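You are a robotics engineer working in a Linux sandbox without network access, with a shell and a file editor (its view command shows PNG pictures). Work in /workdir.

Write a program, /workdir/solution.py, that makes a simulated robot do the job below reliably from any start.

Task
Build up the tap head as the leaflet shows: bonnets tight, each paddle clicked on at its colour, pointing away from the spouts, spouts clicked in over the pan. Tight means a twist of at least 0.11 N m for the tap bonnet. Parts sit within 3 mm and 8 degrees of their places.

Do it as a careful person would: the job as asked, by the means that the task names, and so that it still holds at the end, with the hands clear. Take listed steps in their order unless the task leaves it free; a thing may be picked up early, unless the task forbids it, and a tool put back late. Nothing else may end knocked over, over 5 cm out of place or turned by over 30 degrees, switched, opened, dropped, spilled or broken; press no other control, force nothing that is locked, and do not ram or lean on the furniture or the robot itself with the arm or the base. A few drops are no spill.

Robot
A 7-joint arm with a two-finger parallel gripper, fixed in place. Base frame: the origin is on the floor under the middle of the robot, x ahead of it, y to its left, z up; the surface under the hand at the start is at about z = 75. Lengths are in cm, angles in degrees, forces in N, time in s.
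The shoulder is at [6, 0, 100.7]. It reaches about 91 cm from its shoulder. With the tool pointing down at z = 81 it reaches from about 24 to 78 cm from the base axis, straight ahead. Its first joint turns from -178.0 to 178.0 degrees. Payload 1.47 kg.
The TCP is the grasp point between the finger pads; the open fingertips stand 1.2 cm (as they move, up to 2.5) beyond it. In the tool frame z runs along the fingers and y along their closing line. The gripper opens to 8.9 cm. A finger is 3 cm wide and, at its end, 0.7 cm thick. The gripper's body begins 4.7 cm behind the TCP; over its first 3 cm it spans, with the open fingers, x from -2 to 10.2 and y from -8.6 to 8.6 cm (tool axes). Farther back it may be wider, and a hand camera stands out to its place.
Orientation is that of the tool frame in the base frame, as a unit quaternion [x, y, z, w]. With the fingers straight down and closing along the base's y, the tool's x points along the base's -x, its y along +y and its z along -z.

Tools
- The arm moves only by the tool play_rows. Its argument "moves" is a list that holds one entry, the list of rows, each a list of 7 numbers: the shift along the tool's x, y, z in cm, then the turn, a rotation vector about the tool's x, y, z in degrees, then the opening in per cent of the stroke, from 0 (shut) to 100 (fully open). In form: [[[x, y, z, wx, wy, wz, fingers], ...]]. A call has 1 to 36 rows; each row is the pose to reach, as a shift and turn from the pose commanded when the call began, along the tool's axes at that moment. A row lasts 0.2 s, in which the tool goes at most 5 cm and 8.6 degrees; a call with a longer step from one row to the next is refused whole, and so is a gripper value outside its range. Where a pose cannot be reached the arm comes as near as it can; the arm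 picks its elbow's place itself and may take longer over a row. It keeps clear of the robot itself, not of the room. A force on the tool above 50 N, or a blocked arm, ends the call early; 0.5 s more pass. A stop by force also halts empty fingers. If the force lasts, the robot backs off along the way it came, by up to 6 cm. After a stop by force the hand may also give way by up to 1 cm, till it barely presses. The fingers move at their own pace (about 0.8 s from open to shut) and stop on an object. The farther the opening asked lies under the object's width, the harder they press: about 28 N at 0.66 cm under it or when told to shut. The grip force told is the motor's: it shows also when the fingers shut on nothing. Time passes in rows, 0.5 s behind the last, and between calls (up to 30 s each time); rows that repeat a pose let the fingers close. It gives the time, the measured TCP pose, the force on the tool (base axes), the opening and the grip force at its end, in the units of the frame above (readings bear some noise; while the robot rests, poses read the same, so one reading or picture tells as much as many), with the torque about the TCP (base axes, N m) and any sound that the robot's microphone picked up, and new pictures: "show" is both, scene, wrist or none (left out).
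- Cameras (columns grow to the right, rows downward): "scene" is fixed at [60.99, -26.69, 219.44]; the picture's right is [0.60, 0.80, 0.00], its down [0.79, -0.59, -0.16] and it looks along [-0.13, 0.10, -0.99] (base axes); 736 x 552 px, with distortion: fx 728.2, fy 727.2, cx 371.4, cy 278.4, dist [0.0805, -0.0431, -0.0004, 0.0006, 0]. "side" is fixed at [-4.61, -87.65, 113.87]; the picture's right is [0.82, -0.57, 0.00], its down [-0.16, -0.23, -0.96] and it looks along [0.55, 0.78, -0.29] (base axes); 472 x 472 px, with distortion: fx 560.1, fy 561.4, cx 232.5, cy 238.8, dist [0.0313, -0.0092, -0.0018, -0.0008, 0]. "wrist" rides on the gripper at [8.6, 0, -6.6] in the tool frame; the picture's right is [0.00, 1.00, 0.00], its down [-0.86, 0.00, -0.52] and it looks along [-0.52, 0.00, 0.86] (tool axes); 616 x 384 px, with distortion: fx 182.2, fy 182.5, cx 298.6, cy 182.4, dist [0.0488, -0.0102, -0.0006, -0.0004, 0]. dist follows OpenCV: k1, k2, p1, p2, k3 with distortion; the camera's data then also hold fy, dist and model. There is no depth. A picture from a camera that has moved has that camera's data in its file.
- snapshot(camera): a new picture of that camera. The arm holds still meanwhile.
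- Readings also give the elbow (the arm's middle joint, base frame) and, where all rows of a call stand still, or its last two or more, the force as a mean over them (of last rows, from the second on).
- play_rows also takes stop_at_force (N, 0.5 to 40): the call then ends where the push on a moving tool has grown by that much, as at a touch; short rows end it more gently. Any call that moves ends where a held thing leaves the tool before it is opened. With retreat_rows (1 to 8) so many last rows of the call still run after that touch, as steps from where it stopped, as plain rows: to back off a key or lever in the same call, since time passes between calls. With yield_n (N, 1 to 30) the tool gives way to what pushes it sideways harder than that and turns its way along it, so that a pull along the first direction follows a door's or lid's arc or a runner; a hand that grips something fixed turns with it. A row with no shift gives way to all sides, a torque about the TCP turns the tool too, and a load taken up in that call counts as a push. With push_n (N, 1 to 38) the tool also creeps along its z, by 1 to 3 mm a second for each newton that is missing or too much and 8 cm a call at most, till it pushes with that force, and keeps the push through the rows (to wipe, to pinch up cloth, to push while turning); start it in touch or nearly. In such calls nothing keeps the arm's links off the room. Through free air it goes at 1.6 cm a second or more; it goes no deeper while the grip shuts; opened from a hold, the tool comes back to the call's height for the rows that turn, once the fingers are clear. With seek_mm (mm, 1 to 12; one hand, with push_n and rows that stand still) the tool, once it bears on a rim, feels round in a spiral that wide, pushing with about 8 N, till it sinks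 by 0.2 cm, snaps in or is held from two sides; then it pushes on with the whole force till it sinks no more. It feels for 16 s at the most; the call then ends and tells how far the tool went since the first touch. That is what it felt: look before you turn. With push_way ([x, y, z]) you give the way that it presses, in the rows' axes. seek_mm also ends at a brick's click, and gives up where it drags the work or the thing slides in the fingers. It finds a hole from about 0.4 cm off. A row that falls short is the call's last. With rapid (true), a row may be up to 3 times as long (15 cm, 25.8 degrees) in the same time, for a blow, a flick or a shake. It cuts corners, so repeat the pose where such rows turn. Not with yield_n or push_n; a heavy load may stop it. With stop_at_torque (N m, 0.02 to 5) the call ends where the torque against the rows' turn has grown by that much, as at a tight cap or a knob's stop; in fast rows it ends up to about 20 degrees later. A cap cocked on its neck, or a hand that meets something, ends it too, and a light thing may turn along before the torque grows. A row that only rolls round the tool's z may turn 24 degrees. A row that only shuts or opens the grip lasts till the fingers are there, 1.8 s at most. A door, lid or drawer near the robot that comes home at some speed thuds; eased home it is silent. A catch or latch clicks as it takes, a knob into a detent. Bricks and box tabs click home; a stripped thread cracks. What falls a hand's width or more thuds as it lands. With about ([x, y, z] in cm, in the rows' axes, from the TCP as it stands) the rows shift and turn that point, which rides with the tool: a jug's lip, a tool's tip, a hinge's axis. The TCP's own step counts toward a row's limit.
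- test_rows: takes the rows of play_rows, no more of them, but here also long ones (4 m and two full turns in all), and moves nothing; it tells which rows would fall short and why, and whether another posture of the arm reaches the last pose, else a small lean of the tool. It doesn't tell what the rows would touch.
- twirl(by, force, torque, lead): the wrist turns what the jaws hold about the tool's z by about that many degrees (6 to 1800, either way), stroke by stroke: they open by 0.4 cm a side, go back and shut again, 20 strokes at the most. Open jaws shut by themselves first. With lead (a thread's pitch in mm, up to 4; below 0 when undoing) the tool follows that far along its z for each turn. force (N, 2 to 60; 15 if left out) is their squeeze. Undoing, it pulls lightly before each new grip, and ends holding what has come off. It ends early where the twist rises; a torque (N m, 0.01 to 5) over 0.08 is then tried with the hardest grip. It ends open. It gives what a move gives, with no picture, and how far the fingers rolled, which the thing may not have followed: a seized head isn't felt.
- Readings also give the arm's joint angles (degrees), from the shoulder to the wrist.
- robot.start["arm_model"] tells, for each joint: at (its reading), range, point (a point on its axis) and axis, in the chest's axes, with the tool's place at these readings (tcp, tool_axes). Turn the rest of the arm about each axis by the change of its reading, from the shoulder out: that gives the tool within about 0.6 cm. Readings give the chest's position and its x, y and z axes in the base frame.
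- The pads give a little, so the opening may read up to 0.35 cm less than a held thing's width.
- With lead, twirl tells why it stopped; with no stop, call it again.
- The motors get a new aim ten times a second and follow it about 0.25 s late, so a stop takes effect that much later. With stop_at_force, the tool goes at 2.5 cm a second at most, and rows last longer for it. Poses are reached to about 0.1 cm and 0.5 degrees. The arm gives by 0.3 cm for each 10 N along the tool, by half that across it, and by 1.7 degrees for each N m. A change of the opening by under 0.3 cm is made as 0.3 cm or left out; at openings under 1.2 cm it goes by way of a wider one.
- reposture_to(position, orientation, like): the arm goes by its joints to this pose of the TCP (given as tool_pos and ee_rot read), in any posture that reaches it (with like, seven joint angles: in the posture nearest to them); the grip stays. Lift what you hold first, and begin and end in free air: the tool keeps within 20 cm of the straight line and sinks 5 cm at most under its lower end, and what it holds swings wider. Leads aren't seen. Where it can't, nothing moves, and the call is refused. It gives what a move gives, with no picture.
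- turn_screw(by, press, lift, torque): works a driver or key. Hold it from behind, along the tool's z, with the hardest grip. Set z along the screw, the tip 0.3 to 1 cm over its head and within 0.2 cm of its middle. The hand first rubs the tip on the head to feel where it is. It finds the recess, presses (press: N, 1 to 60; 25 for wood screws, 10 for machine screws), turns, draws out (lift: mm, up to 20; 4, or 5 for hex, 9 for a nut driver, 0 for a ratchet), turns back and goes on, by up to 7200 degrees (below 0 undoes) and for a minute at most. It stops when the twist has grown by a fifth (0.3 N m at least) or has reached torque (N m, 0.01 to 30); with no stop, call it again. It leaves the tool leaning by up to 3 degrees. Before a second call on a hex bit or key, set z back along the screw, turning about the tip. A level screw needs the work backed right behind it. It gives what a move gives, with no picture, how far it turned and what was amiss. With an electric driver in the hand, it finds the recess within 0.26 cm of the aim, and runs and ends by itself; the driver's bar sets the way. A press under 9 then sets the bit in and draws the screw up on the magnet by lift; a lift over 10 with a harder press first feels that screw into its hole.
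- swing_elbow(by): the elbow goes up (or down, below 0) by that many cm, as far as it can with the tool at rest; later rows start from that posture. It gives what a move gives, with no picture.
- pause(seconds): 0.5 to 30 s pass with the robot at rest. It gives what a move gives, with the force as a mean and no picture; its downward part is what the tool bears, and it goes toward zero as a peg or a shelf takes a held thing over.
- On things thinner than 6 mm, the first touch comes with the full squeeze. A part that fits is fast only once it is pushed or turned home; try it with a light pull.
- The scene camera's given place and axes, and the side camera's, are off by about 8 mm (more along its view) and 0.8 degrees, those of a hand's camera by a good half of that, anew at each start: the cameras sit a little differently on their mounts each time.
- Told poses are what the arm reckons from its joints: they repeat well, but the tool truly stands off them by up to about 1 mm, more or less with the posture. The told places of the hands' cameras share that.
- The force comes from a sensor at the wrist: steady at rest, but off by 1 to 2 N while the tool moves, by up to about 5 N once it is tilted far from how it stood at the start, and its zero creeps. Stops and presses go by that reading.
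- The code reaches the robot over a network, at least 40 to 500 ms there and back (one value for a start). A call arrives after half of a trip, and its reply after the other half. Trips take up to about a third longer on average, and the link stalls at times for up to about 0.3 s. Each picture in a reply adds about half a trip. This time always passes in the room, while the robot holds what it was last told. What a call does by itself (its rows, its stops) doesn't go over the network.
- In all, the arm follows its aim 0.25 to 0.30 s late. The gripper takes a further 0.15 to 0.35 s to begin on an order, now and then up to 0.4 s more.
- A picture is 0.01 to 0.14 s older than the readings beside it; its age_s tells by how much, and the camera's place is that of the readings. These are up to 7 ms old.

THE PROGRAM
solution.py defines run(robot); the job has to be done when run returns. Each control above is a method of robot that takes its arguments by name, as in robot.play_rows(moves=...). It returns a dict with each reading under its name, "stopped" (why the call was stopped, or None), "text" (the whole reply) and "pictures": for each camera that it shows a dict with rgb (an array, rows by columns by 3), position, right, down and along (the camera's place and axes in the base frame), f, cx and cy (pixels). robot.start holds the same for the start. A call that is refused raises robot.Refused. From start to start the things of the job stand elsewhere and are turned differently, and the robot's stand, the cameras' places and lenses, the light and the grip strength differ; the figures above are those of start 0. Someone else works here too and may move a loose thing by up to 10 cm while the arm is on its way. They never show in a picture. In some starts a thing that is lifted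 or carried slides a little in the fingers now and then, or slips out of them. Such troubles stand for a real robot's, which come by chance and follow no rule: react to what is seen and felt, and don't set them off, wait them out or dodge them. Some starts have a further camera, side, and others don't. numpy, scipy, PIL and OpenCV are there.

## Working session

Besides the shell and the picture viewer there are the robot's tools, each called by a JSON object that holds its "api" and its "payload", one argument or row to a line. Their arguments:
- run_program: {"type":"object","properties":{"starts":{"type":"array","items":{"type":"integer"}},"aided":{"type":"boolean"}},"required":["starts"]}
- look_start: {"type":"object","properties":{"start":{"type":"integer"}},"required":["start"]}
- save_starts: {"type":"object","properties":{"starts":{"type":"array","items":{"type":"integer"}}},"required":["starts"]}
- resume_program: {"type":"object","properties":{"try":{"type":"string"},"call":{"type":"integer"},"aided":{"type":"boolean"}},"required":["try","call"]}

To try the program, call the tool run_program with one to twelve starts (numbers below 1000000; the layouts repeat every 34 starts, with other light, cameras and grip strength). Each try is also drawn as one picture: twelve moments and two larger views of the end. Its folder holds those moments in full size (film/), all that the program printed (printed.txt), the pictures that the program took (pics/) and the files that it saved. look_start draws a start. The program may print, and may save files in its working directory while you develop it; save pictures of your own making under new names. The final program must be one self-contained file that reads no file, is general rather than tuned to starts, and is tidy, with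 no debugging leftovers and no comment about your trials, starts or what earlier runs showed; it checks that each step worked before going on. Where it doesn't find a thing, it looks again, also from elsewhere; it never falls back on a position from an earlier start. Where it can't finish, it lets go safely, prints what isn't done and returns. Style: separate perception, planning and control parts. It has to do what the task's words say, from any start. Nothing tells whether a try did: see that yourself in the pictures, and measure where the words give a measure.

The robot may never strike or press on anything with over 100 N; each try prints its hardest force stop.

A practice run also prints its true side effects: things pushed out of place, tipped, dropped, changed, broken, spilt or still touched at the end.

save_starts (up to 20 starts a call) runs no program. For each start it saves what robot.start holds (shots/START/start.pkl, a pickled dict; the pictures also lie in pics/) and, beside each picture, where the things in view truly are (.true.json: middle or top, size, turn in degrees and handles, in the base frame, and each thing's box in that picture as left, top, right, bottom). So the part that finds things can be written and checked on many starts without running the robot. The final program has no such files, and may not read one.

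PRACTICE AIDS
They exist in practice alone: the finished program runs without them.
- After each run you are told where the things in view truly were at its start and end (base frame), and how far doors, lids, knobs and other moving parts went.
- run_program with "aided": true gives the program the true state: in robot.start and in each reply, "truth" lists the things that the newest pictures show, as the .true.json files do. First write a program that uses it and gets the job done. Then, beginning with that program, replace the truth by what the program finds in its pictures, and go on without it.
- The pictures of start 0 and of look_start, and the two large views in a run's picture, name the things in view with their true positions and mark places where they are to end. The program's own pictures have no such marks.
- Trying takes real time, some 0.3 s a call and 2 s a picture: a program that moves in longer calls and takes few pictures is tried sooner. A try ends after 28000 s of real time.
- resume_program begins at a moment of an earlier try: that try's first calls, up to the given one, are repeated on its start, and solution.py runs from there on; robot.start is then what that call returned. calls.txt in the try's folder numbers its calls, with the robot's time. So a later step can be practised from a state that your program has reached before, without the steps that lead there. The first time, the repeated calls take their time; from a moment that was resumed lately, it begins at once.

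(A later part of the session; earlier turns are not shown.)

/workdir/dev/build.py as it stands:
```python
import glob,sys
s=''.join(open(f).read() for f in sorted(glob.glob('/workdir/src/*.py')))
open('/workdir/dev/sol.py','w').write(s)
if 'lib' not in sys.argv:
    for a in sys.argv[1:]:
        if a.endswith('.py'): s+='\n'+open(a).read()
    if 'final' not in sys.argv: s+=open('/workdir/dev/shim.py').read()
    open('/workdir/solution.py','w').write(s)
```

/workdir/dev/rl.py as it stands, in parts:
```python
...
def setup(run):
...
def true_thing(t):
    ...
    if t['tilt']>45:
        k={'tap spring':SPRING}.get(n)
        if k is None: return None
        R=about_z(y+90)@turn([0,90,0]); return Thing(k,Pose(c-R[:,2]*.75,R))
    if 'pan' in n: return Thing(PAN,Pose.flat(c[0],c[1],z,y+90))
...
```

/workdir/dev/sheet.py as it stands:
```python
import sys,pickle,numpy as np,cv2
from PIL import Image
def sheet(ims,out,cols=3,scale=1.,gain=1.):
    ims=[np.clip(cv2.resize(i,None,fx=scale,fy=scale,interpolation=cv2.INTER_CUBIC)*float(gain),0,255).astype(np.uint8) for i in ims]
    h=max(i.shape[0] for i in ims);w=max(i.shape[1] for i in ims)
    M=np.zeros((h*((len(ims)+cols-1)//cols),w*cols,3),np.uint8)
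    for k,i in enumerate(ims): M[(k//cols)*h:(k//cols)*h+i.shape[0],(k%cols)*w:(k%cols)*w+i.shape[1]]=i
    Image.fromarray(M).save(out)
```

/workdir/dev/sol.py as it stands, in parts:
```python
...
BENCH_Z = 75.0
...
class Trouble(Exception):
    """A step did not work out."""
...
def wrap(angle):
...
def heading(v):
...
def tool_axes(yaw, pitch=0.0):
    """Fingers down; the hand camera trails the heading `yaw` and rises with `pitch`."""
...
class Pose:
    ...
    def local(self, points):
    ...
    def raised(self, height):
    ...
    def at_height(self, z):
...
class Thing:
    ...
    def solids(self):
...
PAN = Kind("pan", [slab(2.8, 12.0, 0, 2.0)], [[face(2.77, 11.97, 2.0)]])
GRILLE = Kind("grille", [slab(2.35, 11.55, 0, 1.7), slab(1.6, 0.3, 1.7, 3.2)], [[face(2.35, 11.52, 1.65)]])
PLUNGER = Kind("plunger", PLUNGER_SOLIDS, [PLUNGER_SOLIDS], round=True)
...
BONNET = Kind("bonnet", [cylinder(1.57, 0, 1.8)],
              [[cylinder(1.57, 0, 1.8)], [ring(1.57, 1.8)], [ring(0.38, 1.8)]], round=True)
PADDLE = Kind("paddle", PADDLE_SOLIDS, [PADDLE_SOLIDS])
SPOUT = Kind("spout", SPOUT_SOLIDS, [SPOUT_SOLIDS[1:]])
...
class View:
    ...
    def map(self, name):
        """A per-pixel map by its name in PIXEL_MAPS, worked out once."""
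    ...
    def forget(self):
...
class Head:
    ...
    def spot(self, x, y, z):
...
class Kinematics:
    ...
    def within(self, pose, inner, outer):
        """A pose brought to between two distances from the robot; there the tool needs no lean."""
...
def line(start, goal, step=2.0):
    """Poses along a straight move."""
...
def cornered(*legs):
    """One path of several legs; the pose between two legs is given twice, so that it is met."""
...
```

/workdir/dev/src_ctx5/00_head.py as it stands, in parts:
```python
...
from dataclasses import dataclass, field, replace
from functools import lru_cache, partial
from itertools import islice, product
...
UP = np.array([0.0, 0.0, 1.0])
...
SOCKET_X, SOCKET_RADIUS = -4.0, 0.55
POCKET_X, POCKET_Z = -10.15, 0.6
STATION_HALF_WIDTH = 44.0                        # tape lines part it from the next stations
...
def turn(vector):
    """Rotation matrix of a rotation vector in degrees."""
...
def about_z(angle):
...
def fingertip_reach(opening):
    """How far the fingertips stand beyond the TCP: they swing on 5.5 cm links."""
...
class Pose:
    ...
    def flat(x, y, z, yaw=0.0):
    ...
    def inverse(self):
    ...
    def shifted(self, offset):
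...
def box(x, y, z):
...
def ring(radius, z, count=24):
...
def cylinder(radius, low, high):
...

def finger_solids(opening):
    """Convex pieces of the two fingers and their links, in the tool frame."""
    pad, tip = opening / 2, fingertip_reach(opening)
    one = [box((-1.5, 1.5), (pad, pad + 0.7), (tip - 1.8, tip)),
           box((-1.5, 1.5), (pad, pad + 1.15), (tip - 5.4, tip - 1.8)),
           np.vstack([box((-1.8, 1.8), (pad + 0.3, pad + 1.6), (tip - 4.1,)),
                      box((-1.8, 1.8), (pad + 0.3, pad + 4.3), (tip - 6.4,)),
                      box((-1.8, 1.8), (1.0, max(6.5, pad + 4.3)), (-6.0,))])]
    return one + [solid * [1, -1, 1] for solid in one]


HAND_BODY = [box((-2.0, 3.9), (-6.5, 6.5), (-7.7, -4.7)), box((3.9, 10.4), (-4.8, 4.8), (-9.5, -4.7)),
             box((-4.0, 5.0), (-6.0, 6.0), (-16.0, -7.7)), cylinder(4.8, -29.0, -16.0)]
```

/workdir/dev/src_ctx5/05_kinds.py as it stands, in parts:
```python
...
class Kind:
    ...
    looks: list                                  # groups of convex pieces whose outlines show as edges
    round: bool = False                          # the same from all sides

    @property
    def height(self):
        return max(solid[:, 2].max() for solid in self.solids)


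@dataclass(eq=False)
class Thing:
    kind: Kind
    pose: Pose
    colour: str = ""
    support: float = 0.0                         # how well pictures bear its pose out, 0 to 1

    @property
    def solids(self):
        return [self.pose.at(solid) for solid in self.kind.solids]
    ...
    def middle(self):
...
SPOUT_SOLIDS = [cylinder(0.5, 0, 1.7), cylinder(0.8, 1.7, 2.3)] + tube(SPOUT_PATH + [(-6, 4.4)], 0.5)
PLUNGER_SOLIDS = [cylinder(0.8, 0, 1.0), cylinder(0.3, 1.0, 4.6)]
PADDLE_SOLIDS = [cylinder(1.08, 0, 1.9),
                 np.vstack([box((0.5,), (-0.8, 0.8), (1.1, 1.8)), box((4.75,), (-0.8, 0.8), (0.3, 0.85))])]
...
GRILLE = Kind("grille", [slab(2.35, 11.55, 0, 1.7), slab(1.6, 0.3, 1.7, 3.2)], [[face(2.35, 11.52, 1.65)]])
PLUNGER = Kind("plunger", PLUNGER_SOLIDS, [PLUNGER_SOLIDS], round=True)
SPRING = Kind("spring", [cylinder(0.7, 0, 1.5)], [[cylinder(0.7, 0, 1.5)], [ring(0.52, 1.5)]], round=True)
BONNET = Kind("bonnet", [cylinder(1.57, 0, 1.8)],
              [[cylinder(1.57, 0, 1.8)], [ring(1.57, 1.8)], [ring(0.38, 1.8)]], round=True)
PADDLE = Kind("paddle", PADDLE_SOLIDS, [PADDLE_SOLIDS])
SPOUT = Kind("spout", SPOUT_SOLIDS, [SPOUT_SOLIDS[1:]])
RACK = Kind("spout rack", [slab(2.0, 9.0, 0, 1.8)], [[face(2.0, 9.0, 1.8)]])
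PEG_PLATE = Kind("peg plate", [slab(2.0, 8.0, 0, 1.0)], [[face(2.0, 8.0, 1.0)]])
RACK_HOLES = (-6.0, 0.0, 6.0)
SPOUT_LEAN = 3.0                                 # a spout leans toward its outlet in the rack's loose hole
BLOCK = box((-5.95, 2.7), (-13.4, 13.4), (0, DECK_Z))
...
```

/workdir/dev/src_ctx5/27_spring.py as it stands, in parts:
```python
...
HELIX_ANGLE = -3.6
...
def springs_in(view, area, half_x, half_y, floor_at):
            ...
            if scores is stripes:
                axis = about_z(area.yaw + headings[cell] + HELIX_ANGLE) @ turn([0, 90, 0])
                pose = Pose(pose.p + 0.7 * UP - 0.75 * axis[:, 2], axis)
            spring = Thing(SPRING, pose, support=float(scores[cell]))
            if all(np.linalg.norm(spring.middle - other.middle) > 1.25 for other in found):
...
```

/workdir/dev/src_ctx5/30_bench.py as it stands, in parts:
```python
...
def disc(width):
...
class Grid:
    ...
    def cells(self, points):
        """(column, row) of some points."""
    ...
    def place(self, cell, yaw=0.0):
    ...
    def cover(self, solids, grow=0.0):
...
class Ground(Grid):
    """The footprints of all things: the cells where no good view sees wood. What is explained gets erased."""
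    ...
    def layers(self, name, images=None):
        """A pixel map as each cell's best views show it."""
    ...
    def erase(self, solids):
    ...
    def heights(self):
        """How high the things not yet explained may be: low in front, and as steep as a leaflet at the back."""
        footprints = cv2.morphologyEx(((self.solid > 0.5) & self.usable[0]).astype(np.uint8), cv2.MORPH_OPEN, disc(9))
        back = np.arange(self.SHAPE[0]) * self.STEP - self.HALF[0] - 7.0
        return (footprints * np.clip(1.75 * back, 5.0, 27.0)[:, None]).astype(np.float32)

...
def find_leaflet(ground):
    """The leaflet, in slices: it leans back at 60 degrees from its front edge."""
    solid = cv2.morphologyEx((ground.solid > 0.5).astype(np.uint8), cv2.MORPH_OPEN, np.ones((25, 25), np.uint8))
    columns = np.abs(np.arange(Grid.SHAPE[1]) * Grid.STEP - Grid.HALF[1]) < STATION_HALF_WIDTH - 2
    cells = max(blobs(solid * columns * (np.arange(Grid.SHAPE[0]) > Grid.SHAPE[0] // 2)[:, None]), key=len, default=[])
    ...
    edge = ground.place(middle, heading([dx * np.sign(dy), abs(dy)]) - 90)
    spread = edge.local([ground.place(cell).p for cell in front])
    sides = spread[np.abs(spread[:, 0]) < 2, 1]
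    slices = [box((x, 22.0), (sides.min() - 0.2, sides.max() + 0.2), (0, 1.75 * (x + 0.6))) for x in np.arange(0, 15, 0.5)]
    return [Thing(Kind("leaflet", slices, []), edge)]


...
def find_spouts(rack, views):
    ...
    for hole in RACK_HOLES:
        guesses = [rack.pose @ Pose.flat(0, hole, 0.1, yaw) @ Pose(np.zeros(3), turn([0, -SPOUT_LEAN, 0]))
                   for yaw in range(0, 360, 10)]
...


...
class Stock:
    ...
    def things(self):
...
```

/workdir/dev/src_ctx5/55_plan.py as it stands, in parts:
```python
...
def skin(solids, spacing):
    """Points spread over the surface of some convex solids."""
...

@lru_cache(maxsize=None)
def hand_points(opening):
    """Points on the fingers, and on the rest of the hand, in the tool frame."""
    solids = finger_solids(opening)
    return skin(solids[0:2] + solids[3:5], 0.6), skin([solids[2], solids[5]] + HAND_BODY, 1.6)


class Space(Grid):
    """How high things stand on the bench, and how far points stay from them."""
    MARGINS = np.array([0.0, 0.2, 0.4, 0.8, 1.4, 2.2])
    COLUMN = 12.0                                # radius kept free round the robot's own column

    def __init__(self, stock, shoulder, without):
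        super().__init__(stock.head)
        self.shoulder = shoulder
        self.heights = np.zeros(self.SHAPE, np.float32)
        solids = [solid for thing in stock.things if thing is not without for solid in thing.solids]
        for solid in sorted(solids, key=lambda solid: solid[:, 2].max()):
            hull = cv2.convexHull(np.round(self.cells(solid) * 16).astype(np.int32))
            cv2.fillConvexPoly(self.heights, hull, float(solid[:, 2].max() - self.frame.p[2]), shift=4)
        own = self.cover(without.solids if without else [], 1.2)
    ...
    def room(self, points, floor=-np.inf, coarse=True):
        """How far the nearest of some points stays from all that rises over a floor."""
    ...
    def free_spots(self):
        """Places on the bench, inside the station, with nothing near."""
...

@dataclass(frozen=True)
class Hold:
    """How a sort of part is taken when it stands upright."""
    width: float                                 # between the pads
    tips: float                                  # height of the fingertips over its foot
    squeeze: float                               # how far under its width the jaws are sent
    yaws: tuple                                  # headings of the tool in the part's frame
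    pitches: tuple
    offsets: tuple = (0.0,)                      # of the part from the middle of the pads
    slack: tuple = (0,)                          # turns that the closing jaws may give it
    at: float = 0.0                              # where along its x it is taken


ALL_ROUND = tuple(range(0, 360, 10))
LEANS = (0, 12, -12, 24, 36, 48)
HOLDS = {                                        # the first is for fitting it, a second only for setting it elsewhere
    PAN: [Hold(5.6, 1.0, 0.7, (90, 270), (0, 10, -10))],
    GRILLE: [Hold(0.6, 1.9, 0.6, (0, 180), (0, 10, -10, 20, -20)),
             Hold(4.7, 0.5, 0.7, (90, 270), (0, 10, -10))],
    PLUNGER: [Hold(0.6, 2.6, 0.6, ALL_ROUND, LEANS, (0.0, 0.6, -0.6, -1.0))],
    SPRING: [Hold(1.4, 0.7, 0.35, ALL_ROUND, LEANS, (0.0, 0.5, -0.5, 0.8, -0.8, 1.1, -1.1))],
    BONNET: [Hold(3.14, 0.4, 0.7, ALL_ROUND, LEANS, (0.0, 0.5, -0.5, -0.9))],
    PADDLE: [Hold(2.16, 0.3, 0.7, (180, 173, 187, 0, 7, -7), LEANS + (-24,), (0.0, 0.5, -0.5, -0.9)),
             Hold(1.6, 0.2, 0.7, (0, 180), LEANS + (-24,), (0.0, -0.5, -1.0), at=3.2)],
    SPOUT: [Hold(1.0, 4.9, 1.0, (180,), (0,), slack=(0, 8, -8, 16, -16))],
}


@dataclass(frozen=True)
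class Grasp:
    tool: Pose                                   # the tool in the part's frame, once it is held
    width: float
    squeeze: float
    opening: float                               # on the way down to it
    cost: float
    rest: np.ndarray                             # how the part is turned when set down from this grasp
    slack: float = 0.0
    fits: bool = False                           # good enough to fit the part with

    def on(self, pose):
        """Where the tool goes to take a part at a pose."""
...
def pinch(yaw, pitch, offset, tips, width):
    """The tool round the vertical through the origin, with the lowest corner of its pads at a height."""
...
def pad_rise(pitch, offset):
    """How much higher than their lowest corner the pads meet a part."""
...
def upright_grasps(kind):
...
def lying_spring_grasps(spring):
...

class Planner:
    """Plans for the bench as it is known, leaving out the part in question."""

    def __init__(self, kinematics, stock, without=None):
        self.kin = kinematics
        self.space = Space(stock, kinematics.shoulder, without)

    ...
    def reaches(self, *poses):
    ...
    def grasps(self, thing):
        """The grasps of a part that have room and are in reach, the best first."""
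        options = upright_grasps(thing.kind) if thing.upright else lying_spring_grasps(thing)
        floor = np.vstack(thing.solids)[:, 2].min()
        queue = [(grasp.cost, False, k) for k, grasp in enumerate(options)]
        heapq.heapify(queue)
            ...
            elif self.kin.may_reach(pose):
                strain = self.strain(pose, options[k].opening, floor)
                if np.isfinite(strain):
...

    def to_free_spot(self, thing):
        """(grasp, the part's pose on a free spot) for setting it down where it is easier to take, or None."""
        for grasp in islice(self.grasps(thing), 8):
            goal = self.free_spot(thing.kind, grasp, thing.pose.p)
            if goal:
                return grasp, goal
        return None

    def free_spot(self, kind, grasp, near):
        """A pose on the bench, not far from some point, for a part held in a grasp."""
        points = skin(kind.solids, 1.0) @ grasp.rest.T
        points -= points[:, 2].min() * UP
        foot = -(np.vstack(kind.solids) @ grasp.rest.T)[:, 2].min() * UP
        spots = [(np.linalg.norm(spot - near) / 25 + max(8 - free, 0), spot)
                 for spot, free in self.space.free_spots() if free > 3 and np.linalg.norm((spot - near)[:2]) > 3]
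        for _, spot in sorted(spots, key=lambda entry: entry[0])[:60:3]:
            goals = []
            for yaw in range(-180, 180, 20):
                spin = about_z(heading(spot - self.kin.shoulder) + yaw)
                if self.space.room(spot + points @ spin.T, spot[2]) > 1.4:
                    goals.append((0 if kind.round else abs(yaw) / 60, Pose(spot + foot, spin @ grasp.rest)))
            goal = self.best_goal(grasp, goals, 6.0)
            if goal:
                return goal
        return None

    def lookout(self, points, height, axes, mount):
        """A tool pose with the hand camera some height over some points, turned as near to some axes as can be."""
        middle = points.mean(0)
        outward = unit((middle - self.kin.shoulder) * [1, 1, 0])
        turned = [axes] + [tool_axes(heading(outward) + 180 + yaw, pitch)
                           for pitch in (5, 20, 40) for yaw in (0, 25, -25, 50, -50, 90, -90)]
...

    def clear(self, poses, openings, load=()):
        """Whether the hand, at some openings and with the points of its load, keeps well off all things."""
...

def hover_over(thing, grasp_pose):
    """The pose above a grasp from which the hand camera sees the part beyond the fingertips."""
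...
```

View /workdir/v/a.png

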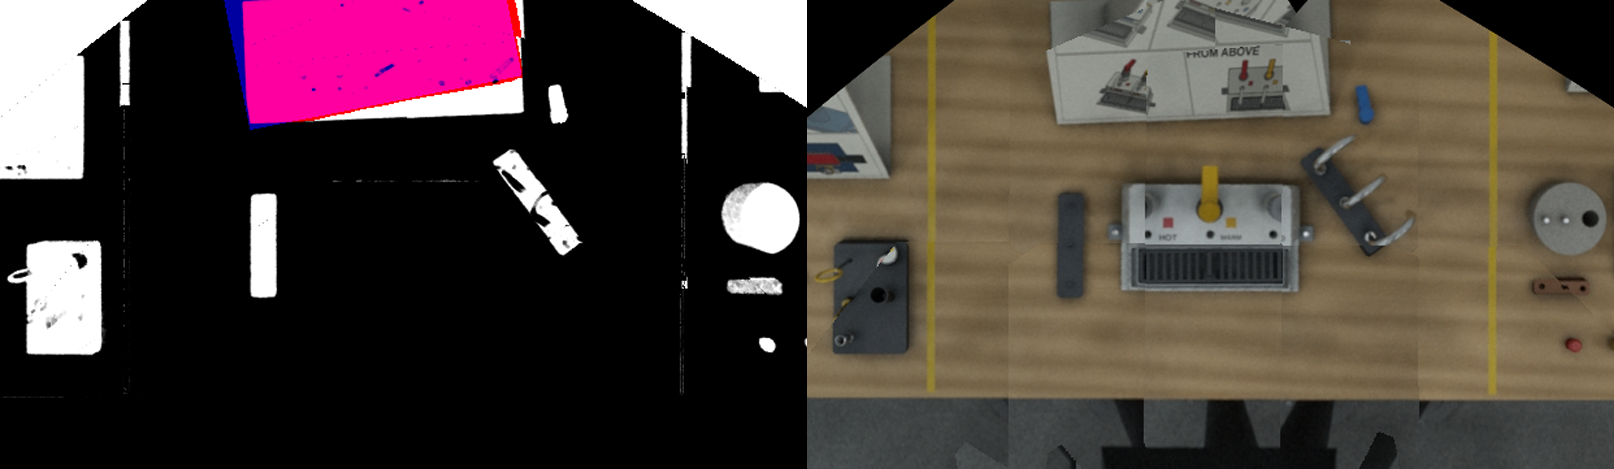

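```bash
cd /workdir; python - <<'E'
import re
def sub(f,a,b,n=1):
    s=open(f).read(); assert s.count(a)>=1,(f,a); open(f,'w').write(s.replace(a,b) if n==0 else s.replace(a,b,n))
f='src/00_head.py'
s=open(f).read(); i=s.index('def finger_solids')
s=s[:i]+'''def finger_solids(opening):
    """Convex pieces of the two fingers and their links, in the tool frame: end, shank, knuckle, link."""
    pad, tip = opening / 2, fingertip_reach(opening)
    elbow_y, elbow_z = 4.8 + 0.43 * opening, -3.0 - 0.24 * opening
    one = [box((-1.5, 1.5), (pad, pad + 0.7), (tip - 1.8, tip)),
           box((-1.5, 1.5), (pad, pad + 1.15), (tip - 5.4, tip - 1.8)),
           box((-1.8, 1.8), (pad + 0.3, pad + 1.6), (tip - 5.4, tip - 4.1)),
           np.vstack([box((-1.8, 1.8), (pad + 0.3, pad + 1.6), (tip - 5.2,)),
                      box((-1.8, 1.8), (elbow_y,), (elbow_z,)), box((-1.8, 1.8), (1.0, elbow_y), (-6.2,))])]
    return one + [solid * [1, -1, 1] for solid in one]


HAND_BODY = [box((-2.5, 3.2), (-5.2, 5.2), (-14.5, -4.7)),       # palm
             box((-5.4, -2.5), (-1.9, 1.9), (-11.6, -7.2)),      # the box on its back
             box((7.2, 10.4), (-2.3, 2.3), (-9.7, -5.5)),        # camera
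             box((3.2, 8.0), (-0.8, 0.8), (-12.5, -7.5)),        # its stalk
             cylinder(5.4, -17.0, -14.5), cylinder(4.8, -29.0, -17.0)]


'''
s=s.replace("from functools import lru_cache, partial","from functools import cached_property, lru_cache, partial")
s=s.replace("POCKET_X, POCKET_Z = -10.15, 0.6","POCKET_X, POCKET_Z = -10.2, 0.6")
open(f,'w').write(s)
f='src/05_kinds.py'
sub(f,'''    round: bool = False                          # the same from all sides

    @property
    def height(self):
        return max(solid[:, 2].max() for solid in self.solids)
''','''    round: bool = False                          # the same from all sides
    falls: tuple = ()                            # how it lies once it has fallen over: turns about x, then y

    @cached_property
    def rests(self):
        """Its pose on a level surface for each way that it can lie; the first is upright."""
        turns = [turn([0, dip, 0]) @ turn([roll, 0, 0]) for roll, dip in ((0, 0),) + self.falls]
        return [Pose(-(np.vstack(self.solids) @ R[2]).min() * UP, R) for R in turns]

    def laid(self, rest, spot):
        """Its pose when it lies in one of its rests, with its middle over a spot."""
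        return spot @ self.rests[rest].shifted(Thing(self, self.rests[rest]).middle * [-1, -1, 0])
''')
sub(f,'''    @property
    def top(self):
        return np.vstack(self.solids)[:, 2].max()
''','''    @property
    def bottom(self):
        return np.vstack(self.solids)[:, 2].min()

    @property
    def top(self):
        return np.vstack(self.solids)[:, 2].max()
''')
sub(f,'''    @property
    def upright(self):
        return self.pose.R[2, 2] > 0.9
''','''    @property
    def rest(self):
        """Which of its kind's rests it is nearest to."""
        return int(np.argmax([rest.R[2] @ self.pose.R[2] for rest in self.kind.rests]))

    @property
    def upright(self):
        return self.rest == 0

    def settled(self, floor):
        """The thing as it comes to lie when it is let go just over a level floor."""
        yaw = (self.pose @ self.kind.rests[self.rest].inverse()).yaw
        return replace(self, pose=self.kind.laid(self.rest, Pose.flat(*self.middle[:2], floor, yaw)))
''')
sub(f,'[PLUNGER_SOLIDS], round=True)','[PLUNGER_SOLIDS], round=True, falls=((98, 0),))')
sub(f,'[ring(0.52, 1.5)]], round=True)','[ring(0.52, 1.5)]],\n              round=True, falls=((90, 0),))')
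sub(f,'[PADDLE_SOLIDS])','[PADDLE_SOLIDS], falls=((90, 3.4), (-90, 3.4), (180, 16)))')
sub(f,'[SPOUT_SOLIDS[1:]])','[SPOUT_SOLIDS[1:]], falls=((92.5, -2.2), (-92.5, -2.2)))')
f='src/27_spring.py'
sub(f,'''                axis = about_z(area.yaw + headings[cell] + HELIX_ANGLE) @ turn([0, 90, 0])
                pose = Pose(pose.p + 0.7 * UP - 0.75 * axis[:, 2], axis)
''','''                pose = SPRING.laid(1, Pose.flat(*pose.p, area.yaw + headings[cell] + HELIX_ANGLE + 90))
''')
sub('dev/rl.py','''        k={'tap spring':SPRING}.get(n)
        if k is None: return None
        R=about_z(y+90)@turn([0,90,0]); return Thing(k,Pose(c-R[:,2]*.75,R))''','''        k={'tap spring':SPRING}.get(n)
        if k is None: return None
        return Thing(k,k.laid(1,Pose.flat(c[0],c[1],c[2]-.7,y+180)))''')
E
python dev/build.py lib; cat > /tmp/a.py <<'E'
from rl import *
log,vs,rig,head=setup('021_start105')
ims=[];seen=set()
for v in vs:
    k=round(v.opening/2.2)
    if k not in seen and v.i>0:
        seen.add(k); im=v.rgb.copy()*1.5; m=v.map('open'); e=(cv2.dilate(m,np.ones((3,3)))-m)>0; im[e]=[0,255,0]; ims.append(np.clip(im,0,255).astype(np.uint8)[150:])
sheet(ims[:4],'v/a.png',2,1.2,1.)
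E
dev/py /tmp/a.py
```

```text
(no output)
```

View /workdir/v/a.png

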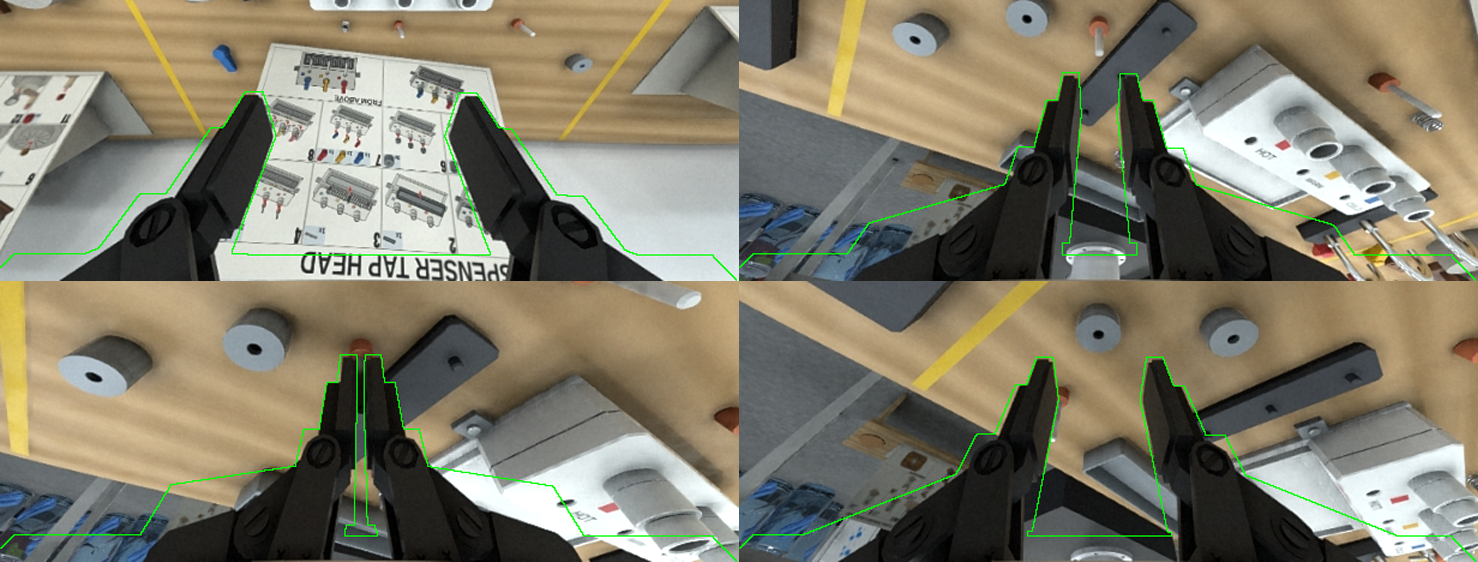

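```bash
cd /workdir; python - <<'E'
f='src/55_plan.py'
s=open(f).read()
s=s.replace("return skin(solids[0:2] + solids[3:5], 0.6), skin([solids[2], solids[5]] + HAND_BODY, 1.6)",
"return skin(solids[0:3] + solids[4:7], 0.6), skin([solids[3], solids[7]] + HAND_BODY, 1.5)")
i=s.index('@dataclass(frozen=True)\nclass Hold'); j=s.index('@dataclass(frozen=True)\nclass Grasp')
s=s[:i]+'''@dataclass(frozen=True)
class Hold:
    """A way to take a part, told in the level frame that it rests in."""
    width: float                                 # between the pads
    squeeze: float                               # how far under its width the jaws are sent
    edge: tuple                                  # best and greatest height at which the pads' edge meets it
    yaws: tuple                                  # headings of the tool
    pitches: tuple
    offsets: tuple = (0.0,)                      # of the part from the middle of the pads
    at: tuple = (0, 0, 0)                        # the point of the part that it is taken at
    slack: tuple = (0,)                          # turns that the closing jaws may give it
    tip_to: float = None                         # the pitch at which it is set down, if the hand is to tip it over


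ALL_ROUND = tuple(range(0, 360, 10))
LEANS = (0, 12, -12, 24, 36, 48)
OFF_MIDDLE = (0.0, 0.5, -0.5, 0.9, -0.9)


def paddle_tipping(*yaws):
    return [Hold(5.83, 0.7, (0.12, 0.45), yaws, (0, -8, 8), (-0.6, -0.3), at=(1.83, 0, 0.95), tip_to=62)]


def spout_tipping(yaw):
    return [Hold(1.0, 1.0, (0.12, 0.25), (yaw,), (-20, -14, -26), (1.5,), at=(0, 0, 5.3))]


HOLDS = {                                        # for each rest; only the very first hold serves to fit the part
    PAN: [[Hold(5.6, 0.7, (1.0, 1.4), (90, 270), (0, 10, -10))]],
    GRILLE: [[Hold(0.6, 0.6, (1.9, 2.4), (0, 180), (0, 10, -10, 20, -20)),
              Hold(4.7, 0.7, (0.5, 1.2), (90, 270), (0, 10, -10))]],
    PLUNGER: [[Hold(0.6, 0.6, (2.6, 3.2), ALL_ROUND, LEANS, OFF_MIDDLE)],
              [Hold(0.6, 0.6, (0.08, 0.15), (90,), (-16, -10, -22), (1.5,), at=(0, 0, 4.1), tip_to=70),
               Hold(1.6, 0.5, (0.15, 0.6), (90, 270), LEANS, OFF_MIDDLE, at=(0, 0, 0.5))]],
    SPRING: [[Hold(1.4, 0.35, (0.7, 1.1), ALL_ROUND, LEANS, OFF_MIDDLE + (1.15, -1.15))],
             [Hold(1.4, 0.35, (0.12, 0.45), (90, 270), (0,), (-1.0, -0.6), at=(0, 0, 0.75), tip_to=62),
              Hold(1.4, 0.35, (0.12, 0.55), (90, 270), LEANS, OFF_MIDDLE + (1.3, -1.3), at=(0, 0, 0.75)),
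              Hold(1.5, 0.45, (0.3, 1.05), (0, 180), LEANS, OFF_MIDDLE + (1.2, -1.2), at=(0, 0, 0.75)),
              Hold(1.95, 0.9, (0.2, 0.8), (20, 45, 70, 110, 135, 160, 200, 225, 250, 290, 315, 340), LEANS, OFF_MIDDLE,
                   at=(0, 0, 0.75))]],
    BONNET: [[Hold(3.14, 0.7, (0.4, 1.1), ALL_ROUND, LEANS, OFF_MIDDLE)]],
    PADDLE: [[Hold(2.16, 0.7, (0.3, 1.0), (180, 173, 187, 0, 7, -7), LEANS + (-24,), OFF_MIDDLE),
              Hold(1.6, 0.7, (0.2, 0.7), (0, 180), LEANS + (-24,), OFF_MIDDLE, at=(3.2, 0, 0)),
              Hold(5.83, 0.7, (0.15, 0.55), (90, 270), LEANS, OFF_MIDDLE, at=(1.83, 0, 0)),
              Hold(2.16, 0.7, (0.3, 1.0), (20, -20, 160, 200, 35, -35, 145, 215), LEANS, OFF_MIDDLE)]]
    + [tipping + [Hold(width, 0.7, (0.3, 1.0), (0, 180), LEANS, OFF_MIDDLE, at=(0, 0, 0.95))]
       for tipping, width in ((paddle_tipping(90), 1.9), (paddle_tipping(270), 1.9), (paddle_tipping(90, 270), 2.16))],
    SPOUT: [[Hold(1.0, 1.0, (4.9, 4.9), (180,), (0,), slack=(0, 8, -8, 16, -16))], spout_tipping(90), spout_tipping(270)],
}


'''+s[j:]
i=s.index('@lru_cache(maxsize=None)\ndef upright_grasps'); j=s.index('class Planner')
s=s[:i]+'''@lru_cache(maxsize=None)
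def all_grasps(kind, rest):
    """The grasps that the holds of a part allow in one of its rests."""
    lying, grasps = kind.rests[rest], []
    for rank, hold in enumerate(HOLDS[kind][rest]):
        best, highest = hold.edge
        for yaw, pitch, offset, slack in product(hold.yaws, hold.pitches, hold.offsets, hold.slack):
            rise = pad_rise(pitch, offset)
            skew = 0 if kind.round else abs(wrap(4 * yaw)) / 4
            cost = 4 * rank + abs(pitch - hold.pitches[0]) / 15 + abs(offset - hold.offsets[0]) + (abs(slack) + skew) / 15
            low = max(best - 0.4 * rise, min(best, 0.15))
            for tips in sorted({low, max(low, highest - rise - 0.01)}) * (low + rise <= highest):
                tool = lying.inverse() @ pinch(yaw, pitch, offset, tips, hold.width).shifted(lying.at(hold.at) * [1, 1, 0])
                left = tool_axes(yaw, hold.tip_to or pitch) @ tool.R.T
                grasps += [Grasp(tool, hold.width, hold.squeeze, hold.width + gap, cost + 3 * (tips - low) + (1.6 - gap) / 2,
                                 left, slack, fits=rest == rank == 0) for gap in (1.6, 0.7)]
    return grasps


'''+s[j:]
s=s.replace('''        options = upright_grasps(thing.kind) if thing.upright else lying_spring_grasps(thing)
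        floor = np.vstack(thing.solids)[:, 2].min()
''','''        options = all_grasps(thing.kind, thing.rest)
''').replace("self.strain(pose, options[k].opening, floor)","self.strain(pose, options[k].opening, thing.bottom)")
open(f,'w').write(s)
E
python dev/build.py lib; cat > /tmp/a.py <<'E'
from rl import *
import time
for k in HOLDS:
    for r in range(len(k.rests)):
        t=time.time(); g=all_grasps(k,r); b=min(g,key=lambda g:g.cost)
        left=Thing(k,Pose(np.zeros(3),b.rest)); tool=(left.pose.raised(-left.bottom)@b.tool)
        f,body=hand_points(round(b.width+.8,1))
        print(k.name,r,len(g),round(time.time()-t,2),'->rest',left.rest,'tilt',np.degrees(np.arccos(np.clip(b.rest[2]@k.rests[left.rest].R[2],-1,1))).round(),'fing',tool.at(f)[:,2].min().round(2),'body',tool.at(body)[:,2].min().round(2),'pick',[(k.rests[r]@b.tool).at(x)[:,2].min().round(2) for x in hand_points(round(b.width,1))])
E
dev/py /tmp/a.py
```

```text
Traceback (most recent call last):
  File "/tmp/a.py", line 5, in <module>
    t=time.time(); g=all_grasps(k,r); b=min(g,key=lambda g:g.cost)
                     ~~~~~~~~~~^^^^^
  File "/workdir/dev/sol.py", line 1258, in all_grasps
    for tips in sorted({low, max(low, highest - rise - 0.01)}) * (low + rise <= highest):
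                ~~~~~~~~~~~~~~~~~~~~~~~~~~~~~~~~~~~~~~~~~~~~~~~^~~~~~~~~~~~~~~~~~~~~~~~~
TypeError: can't multiply sequence by non-int of type 'numpy.bool'
```

```bash
cd /workdir; python - <<'E'
f='src/55_plan.py'
s=open(f).read()
s=s.replace('''            for tips in sorted({low, max(low, highest - rise - 0.01)}) * (low + rise <= highest):
''','''            if low + rise > highest:
                continue
            for tips in (low, highest - rise) if highest - rise > low + 0.2 else (low,):
''')
open(f,'w').write(s)
E
python dev/build.py lib; dev/py /tmp/a.py
```

```text
pan 0 24 0.01 ->rest 0 tilt 0.0 fing 1.17 body 6.37 pick [np.float64(1.0), np.float64(6.2)]
grille 0 56 0.01 ->rest 0 tilt 0.0 fing 1.87 body 7.07 pick [np.float64(1.9), np.float64(7.1)]
plunger 0 3312 0.1 ->rest 0 tilt 0.0 fing 2.57 body 7.77 pick [np.float64(2.6), np.float64(7.8)]
plunger 1 114 0.0 ->rest 0 tilt 12.0 fing 1.33 body 0.98 pick [np.float64(0.08), np.float64(5.0)]
spring 0 3528 0.11 ->rest 0 tilt 0.0 fing 0.7 body 5.9 pick [np.float64(0.7), np.float64(5.9)]
spring 1 1336 0.04 ->rest 0 tilt 28.0 fing 0.28 body 1.39 pick [np.float64(0.12), np.float64(5.32)]
bonnet 0 3312 0.1 ->rest 0 tilt 0.0 fing 0.46 body 5.66 pick [np.float64(0.4), np.float64(5.6)]
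paddle 0 1532 0.05 ->rest 0 tilt 0.0 fing 0.33 body 5.53 pick [np.float64(0.3), np.float64(5.5)]
paddle 1 194 0.01 ->rest 0 tilt 28.0 fing 0.18 body 1.03 pick [np.float64(0.11), np.float64(5.31)]
paddle 2 194 0.01 ->rest 0 tilt 28.0 fing 0.18 body 1.03 pick [np.float64(0.11), np.float64(5.31)]
paddle 3 212 0.01 ->rest 1 tilt 27.0 fing 0.16 body 1.01 pick [np.float64(0.11), np.float64(5.31)]
spout 0 10 0.0 ->rest 0 tilt 0.0 fing 4.89 body 10.09 pick [np.float64(4.9), np.float64(10.1)]
spout 1 6 0.0 ->rest 1 tilt 0.0 fing 0.11 body 4.58 pick [np.float64(0.12), np.float64(4.58)]
spout 2 6 0.0 ->rest 2 tilt 0.0 fing 0.11 body 4.58 pick [np.float64(0.12), np.float64(4.58)]
```

```bash
cd /workdir; python - <<'E'
f='src/55_plan.py'
s=open(f).read()
s=s.replace('''        self.kin = kinematics
        self.space''','''        self.kin, self.stock = kinematics, stock
        self.space''')
i=s.index('    def to_free_spot'); j=s.index('    def lookout')
s=s[:i]+'''    def to_free_spot(self, thing):
        """(grasp, the part's pose elsewhere) for setting it down where it is easier to take, or None."""
        for grasp in islice(self.grasps(thing), 8):
            for goals in islice(self.rack_holes() if thing.kind is SPOUT else self.bench_spots(thing, grasp), 20):
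                goal = self.best_goal(grasp, goals, 6.0)
                if goal:
                    return grasp, goal
        return None

    def bench_spots(self, thing, grasp):
        """For one free spot after another, the best first, the (cost, pose) in which a held part has room there."""
        points = skin(thing.kind.solids, 1.0) @ grasp.rest.T
        foot = -points[:, 2].min() * UP
        spots = [(np.linalg.norm(spot - thing.pose.p) / 25 + max(8 - free, 0), spot)
                 for spot, free in self.space.free_spots() if free > 3 and np.linalg.norm((spot - thing.pose.p)[:2]) > 3]
        for _, spot in sorted(spots, key=lambda entry: entry[0])[::3]:
            spins = {yaw: about_z(heading(spot - self.kin.shoulder) + yaw) for yaw in range(-180, 180, 20)}
            goals = [(0 if thing.kind.round else abs(yaw) / 60, Pose(spot + foot, spin @ grasp.rest))
                     for yaw, spin in spins.items() if self.space.room(spot + foot + points @ spin.T, spot[2]) > 1.4]
            if goals:
                yield goals

    def rack_holes(self):
        """For each hole of the rack, the (cost, pose) in which a spout has room there and can be taken again."""
        arch = np.vstack(SPOUT_SOLIDS[3:])
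        for rack, hole in product([thing for thing in self.stock.loose if thing.kind is RACK], RACK_HOLES):
            poses = [rack.pose @ Pose.flat(0, hole, RACK_FLOOR, yaw) for yaw in range(0, 360, 15)]
            yield [(0.0, pose) for pose in poses
                   if self.space.room(pose.at(arch)) > 0.8 and any(self.grasps(Thing(SPOUT, pose)))]

'''+s[j:]
i=s.index('    def clear('); j=s.index('def hover_over')
s=s[:i]+'''    def clear(self, poses, openings, load=(), tight=()):
        """Whether the hand, at some openings and with the points of its load, keeps well off all things.

        Right over some tight poses less room will do.
        """
        hands = [hand_points(round(opening, 1)) for opening in openings]
        points = np.vstack([fingers[::3] for fingers, _ in hands] + [hands[-1][1], *load])
        for pose in poses:
            aside = min([np.abs(pose.at(points[::20]) - end.at(points[::20]))[:, :2].max() for end in tight], default=99)
            if self.space.room(pose.at(points), coarse=aside > 3) < min(1.45, 0.25 + 0.2 * aside):
                return False
        return True

    def route(self, start, goal, wrist, openings, load=()):
        """A path that goes up as far as needed, sweeps round the robot and comes straight down."""
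        for tight, height, (inner, outer) in product(((), (start, goal)), (0, 10, 13, 17, 22, 28, 34),
                                                     ((0, 99), (34, 64), (40, 52))):
            ends = [pose.at_height(max(pose.p[2], BENCH_Z + height)) for pose in (start, goal)]
            vias = [self.kin.within(pose, inner, outer) for pose in ends]
            for first, last in ((ends[0], ends[1]), (start, ends[1]), (ends[0], goal), (start, goal)):
                sweep = self.kin.sweep([first, *vias, last], wrist)
                if self.clear(sweep[::-1], sorted(openings), load, tight) and self.reaches(first, *sweep[::-4]):
                    return cornered(line(start, first), sweep, line(last, goal))
        raise Trouble("no free way for the arm")


'''+s[j:]
open(f,'w').write(s)
def sub(f,a,b,n=1):
    s=open(f).read(); assert s.count(a)>=1,(f,a); open(f,'w').write(s.replace(a,b) if n==0 else s.replace(a,b,n))
sub('src/05_kinds.py','RACK_HOLES = (-6.0, 0.0, 6.0)\n','RACK_HOLES, RACK_FLOOR = (-6.0, 0.0, 6.0), 0.1\n')
sub('src/30_bench.py','Pose.flat(0, hole, 0.1, yaw)','Pose.flat(0, hole, RACK_FLOOR, yaw)')
sub('src/30_bench.py','''    solid = cv2.morphologyEx((ground.solid > 0.5).astype(np.uint8), cv2.MORPH_OPEN, np.ones((25, 25), np.uint8))
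''','''    solid = cv2.morphologyEx((ground.solid > 0.5).astype(np.uint8), cv2.MORPH_CLOSE, disc(7))
    solid = cv2.morphologyEx(solid, cv2.MORPH_OPEN, np.ones((33, 33), np.uint8))
''')
sub('src/30_bench.py','''        return (footprints * np.clip(1.75 * back, 5.0, 27.0)[:, None]).astype(np.float32)''',
'''        return np.where(self.bench, footprints * np.clip(1.75 * back, 5.0, 27.0)[:, None], 0.25).astype(np.float32)''')
sub('src/30_bench.py','''"""How high the things not yet explained may be: low in front, and as steep as a leaflet at the back."""''',
'''"""How high the things not yet explained may be: low in front, and as steep as a leaflet at the back.

        Off the bench there is a token height, so that nothing gets set down there.
        """''')
E
python dev/build.py lib; cat > /tmp/a.py <<'E'
from rl import *
from surveys import *
import os
# leaflet fit regression + bench rows
def f(run):
    out=[]
    for k,g,head,rig,T,fixed,kin in surveys(run):
        if k>1: break
        gr=Ground(g,head); gr.erase([s for t in fixed for s in t.solids]); a=gr.solid.copy()
        L=find_leaflet(gr); gr.erase([s for t in L for s in t.solids[::6]])
        im=np.dstack([a,gr.solid,gr.solid])*255
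        im[...,2]=np.maximum(im[...,2],gr.cover(L[0].solids[:1])*160); im[~gr.bench[:,0]]=90
        out.append(cv2.resize(im.astype(np.uint8)[::-1,::-1],None,fx=.33,fy=.33,interpolation=cv2.INTER_AREA))
        for v in g: v.forget()
    return out
from multiprocessing import Pool
cv2.setNumThreads(1)
with Pool(2,maxtasksperchild=1) as p: ims=sum(p.map(f,aided_runs(),1),[])
sheet(ims,'v/a.png',8,1,1.)
E
time dev/py /tmp/a.py
```

```text
real	0m57.838s
user	1m34.384s
sys	0m16.190s
```

View /workdir/v/a.png

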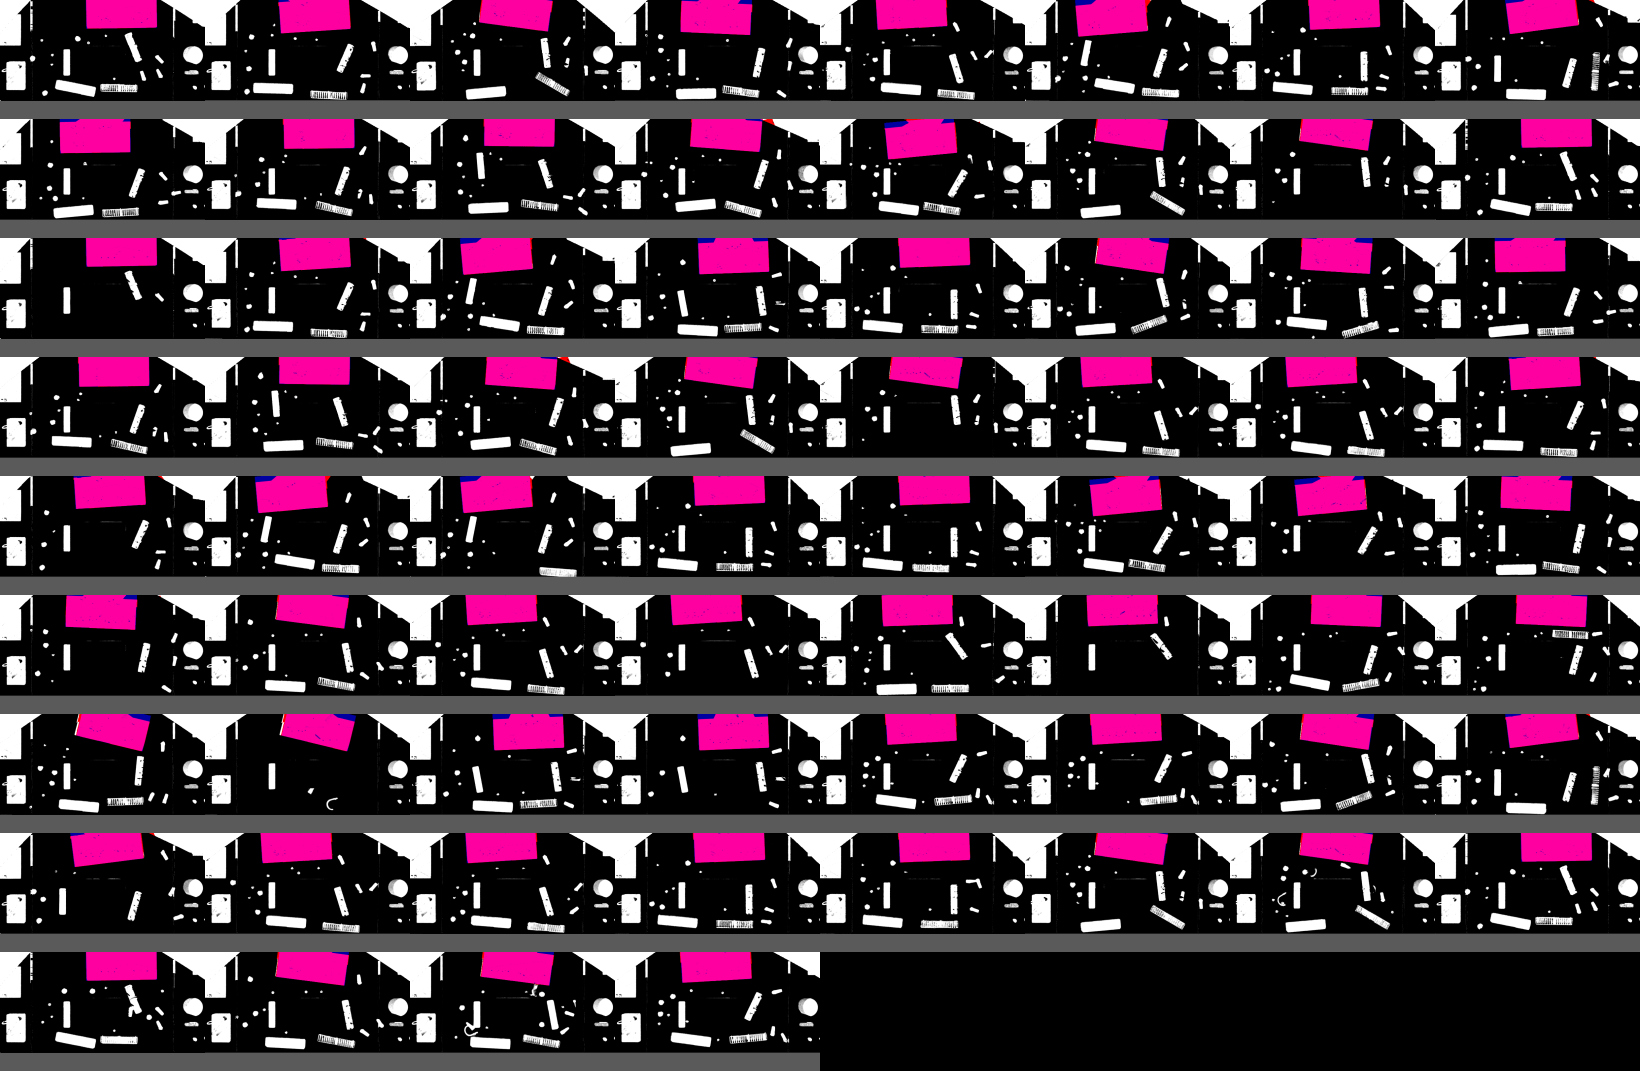

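```bash
cd /workdir; python - <<'E'
def sub(f,a,b,n=1):
    s=open(f).read(); assert s.count(a)>=1,(f,a); open(f,'w').write(s.replace(a,b) if n==0 else s.replace(a,b,n))
sub('src/30_bench.py','''    spread = edge.local([ground.place(cell).p for cell in front])
    sides = spread[np.abs(spread[:, 0]) < 2, 1]
''','''    spread = edge.local([ground.place(cell).p for cell in cells[::7]])
    sides = spread[spread[:, 0] < 7, 1]
''')
E
python dev/build.py lib; cat > /tmp/a.py <<'E'
from rl import *
from surveys import *
ims=[]
for run in ('021_start0','021_start105','019_start110'):
    k,g,head,rig,T,fixed,kin=list(surveys(run))[-1 if '021' in run else 1]
    gr=Ground(g,head)
    S={tuple(t['centre']):t for v in g for t in v.truth if t['name']=='spout' and t['tilt']>45}
    for t in S.values():
        c=gr.cells(np.array([t['centre']]))[0].round().astype(int); sl=np.s_[c[1]-35:c[1]+35,c[0]-35:c[0]+35]
        rgb=gr.layers(None,[v.rgb for v in g])
        row=[rgb[0][sl]*1.4,rgb[1][sl]*1.4]+[np.dstack([m[sl]]*3)*s for m,s in ((gr.solid,255),(np.where(gr.usable,gr.layers('solid'),0).mean(0),255),(gr.shine,1200))]
        ims.append(np.clip(np.hstack(row),0,255).astype(np.uint8)); print(run,t['centre'],t['tilt'],t['yaw'])
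sheet(ims,'v/a.png',2,2.3,1.)
E
dev/py /tmp/a.py
```

```text
021_start0 [63.4, 9.3, 76.7] 110 -111.0
021_start0 [52.7, -26.6, 76.6] 92 -45.0
021_start105 [39.1, 31.4, 75.7] 93 -76.0
021_start105 [63.5, -5.3, 76.5] 80 137.0
```

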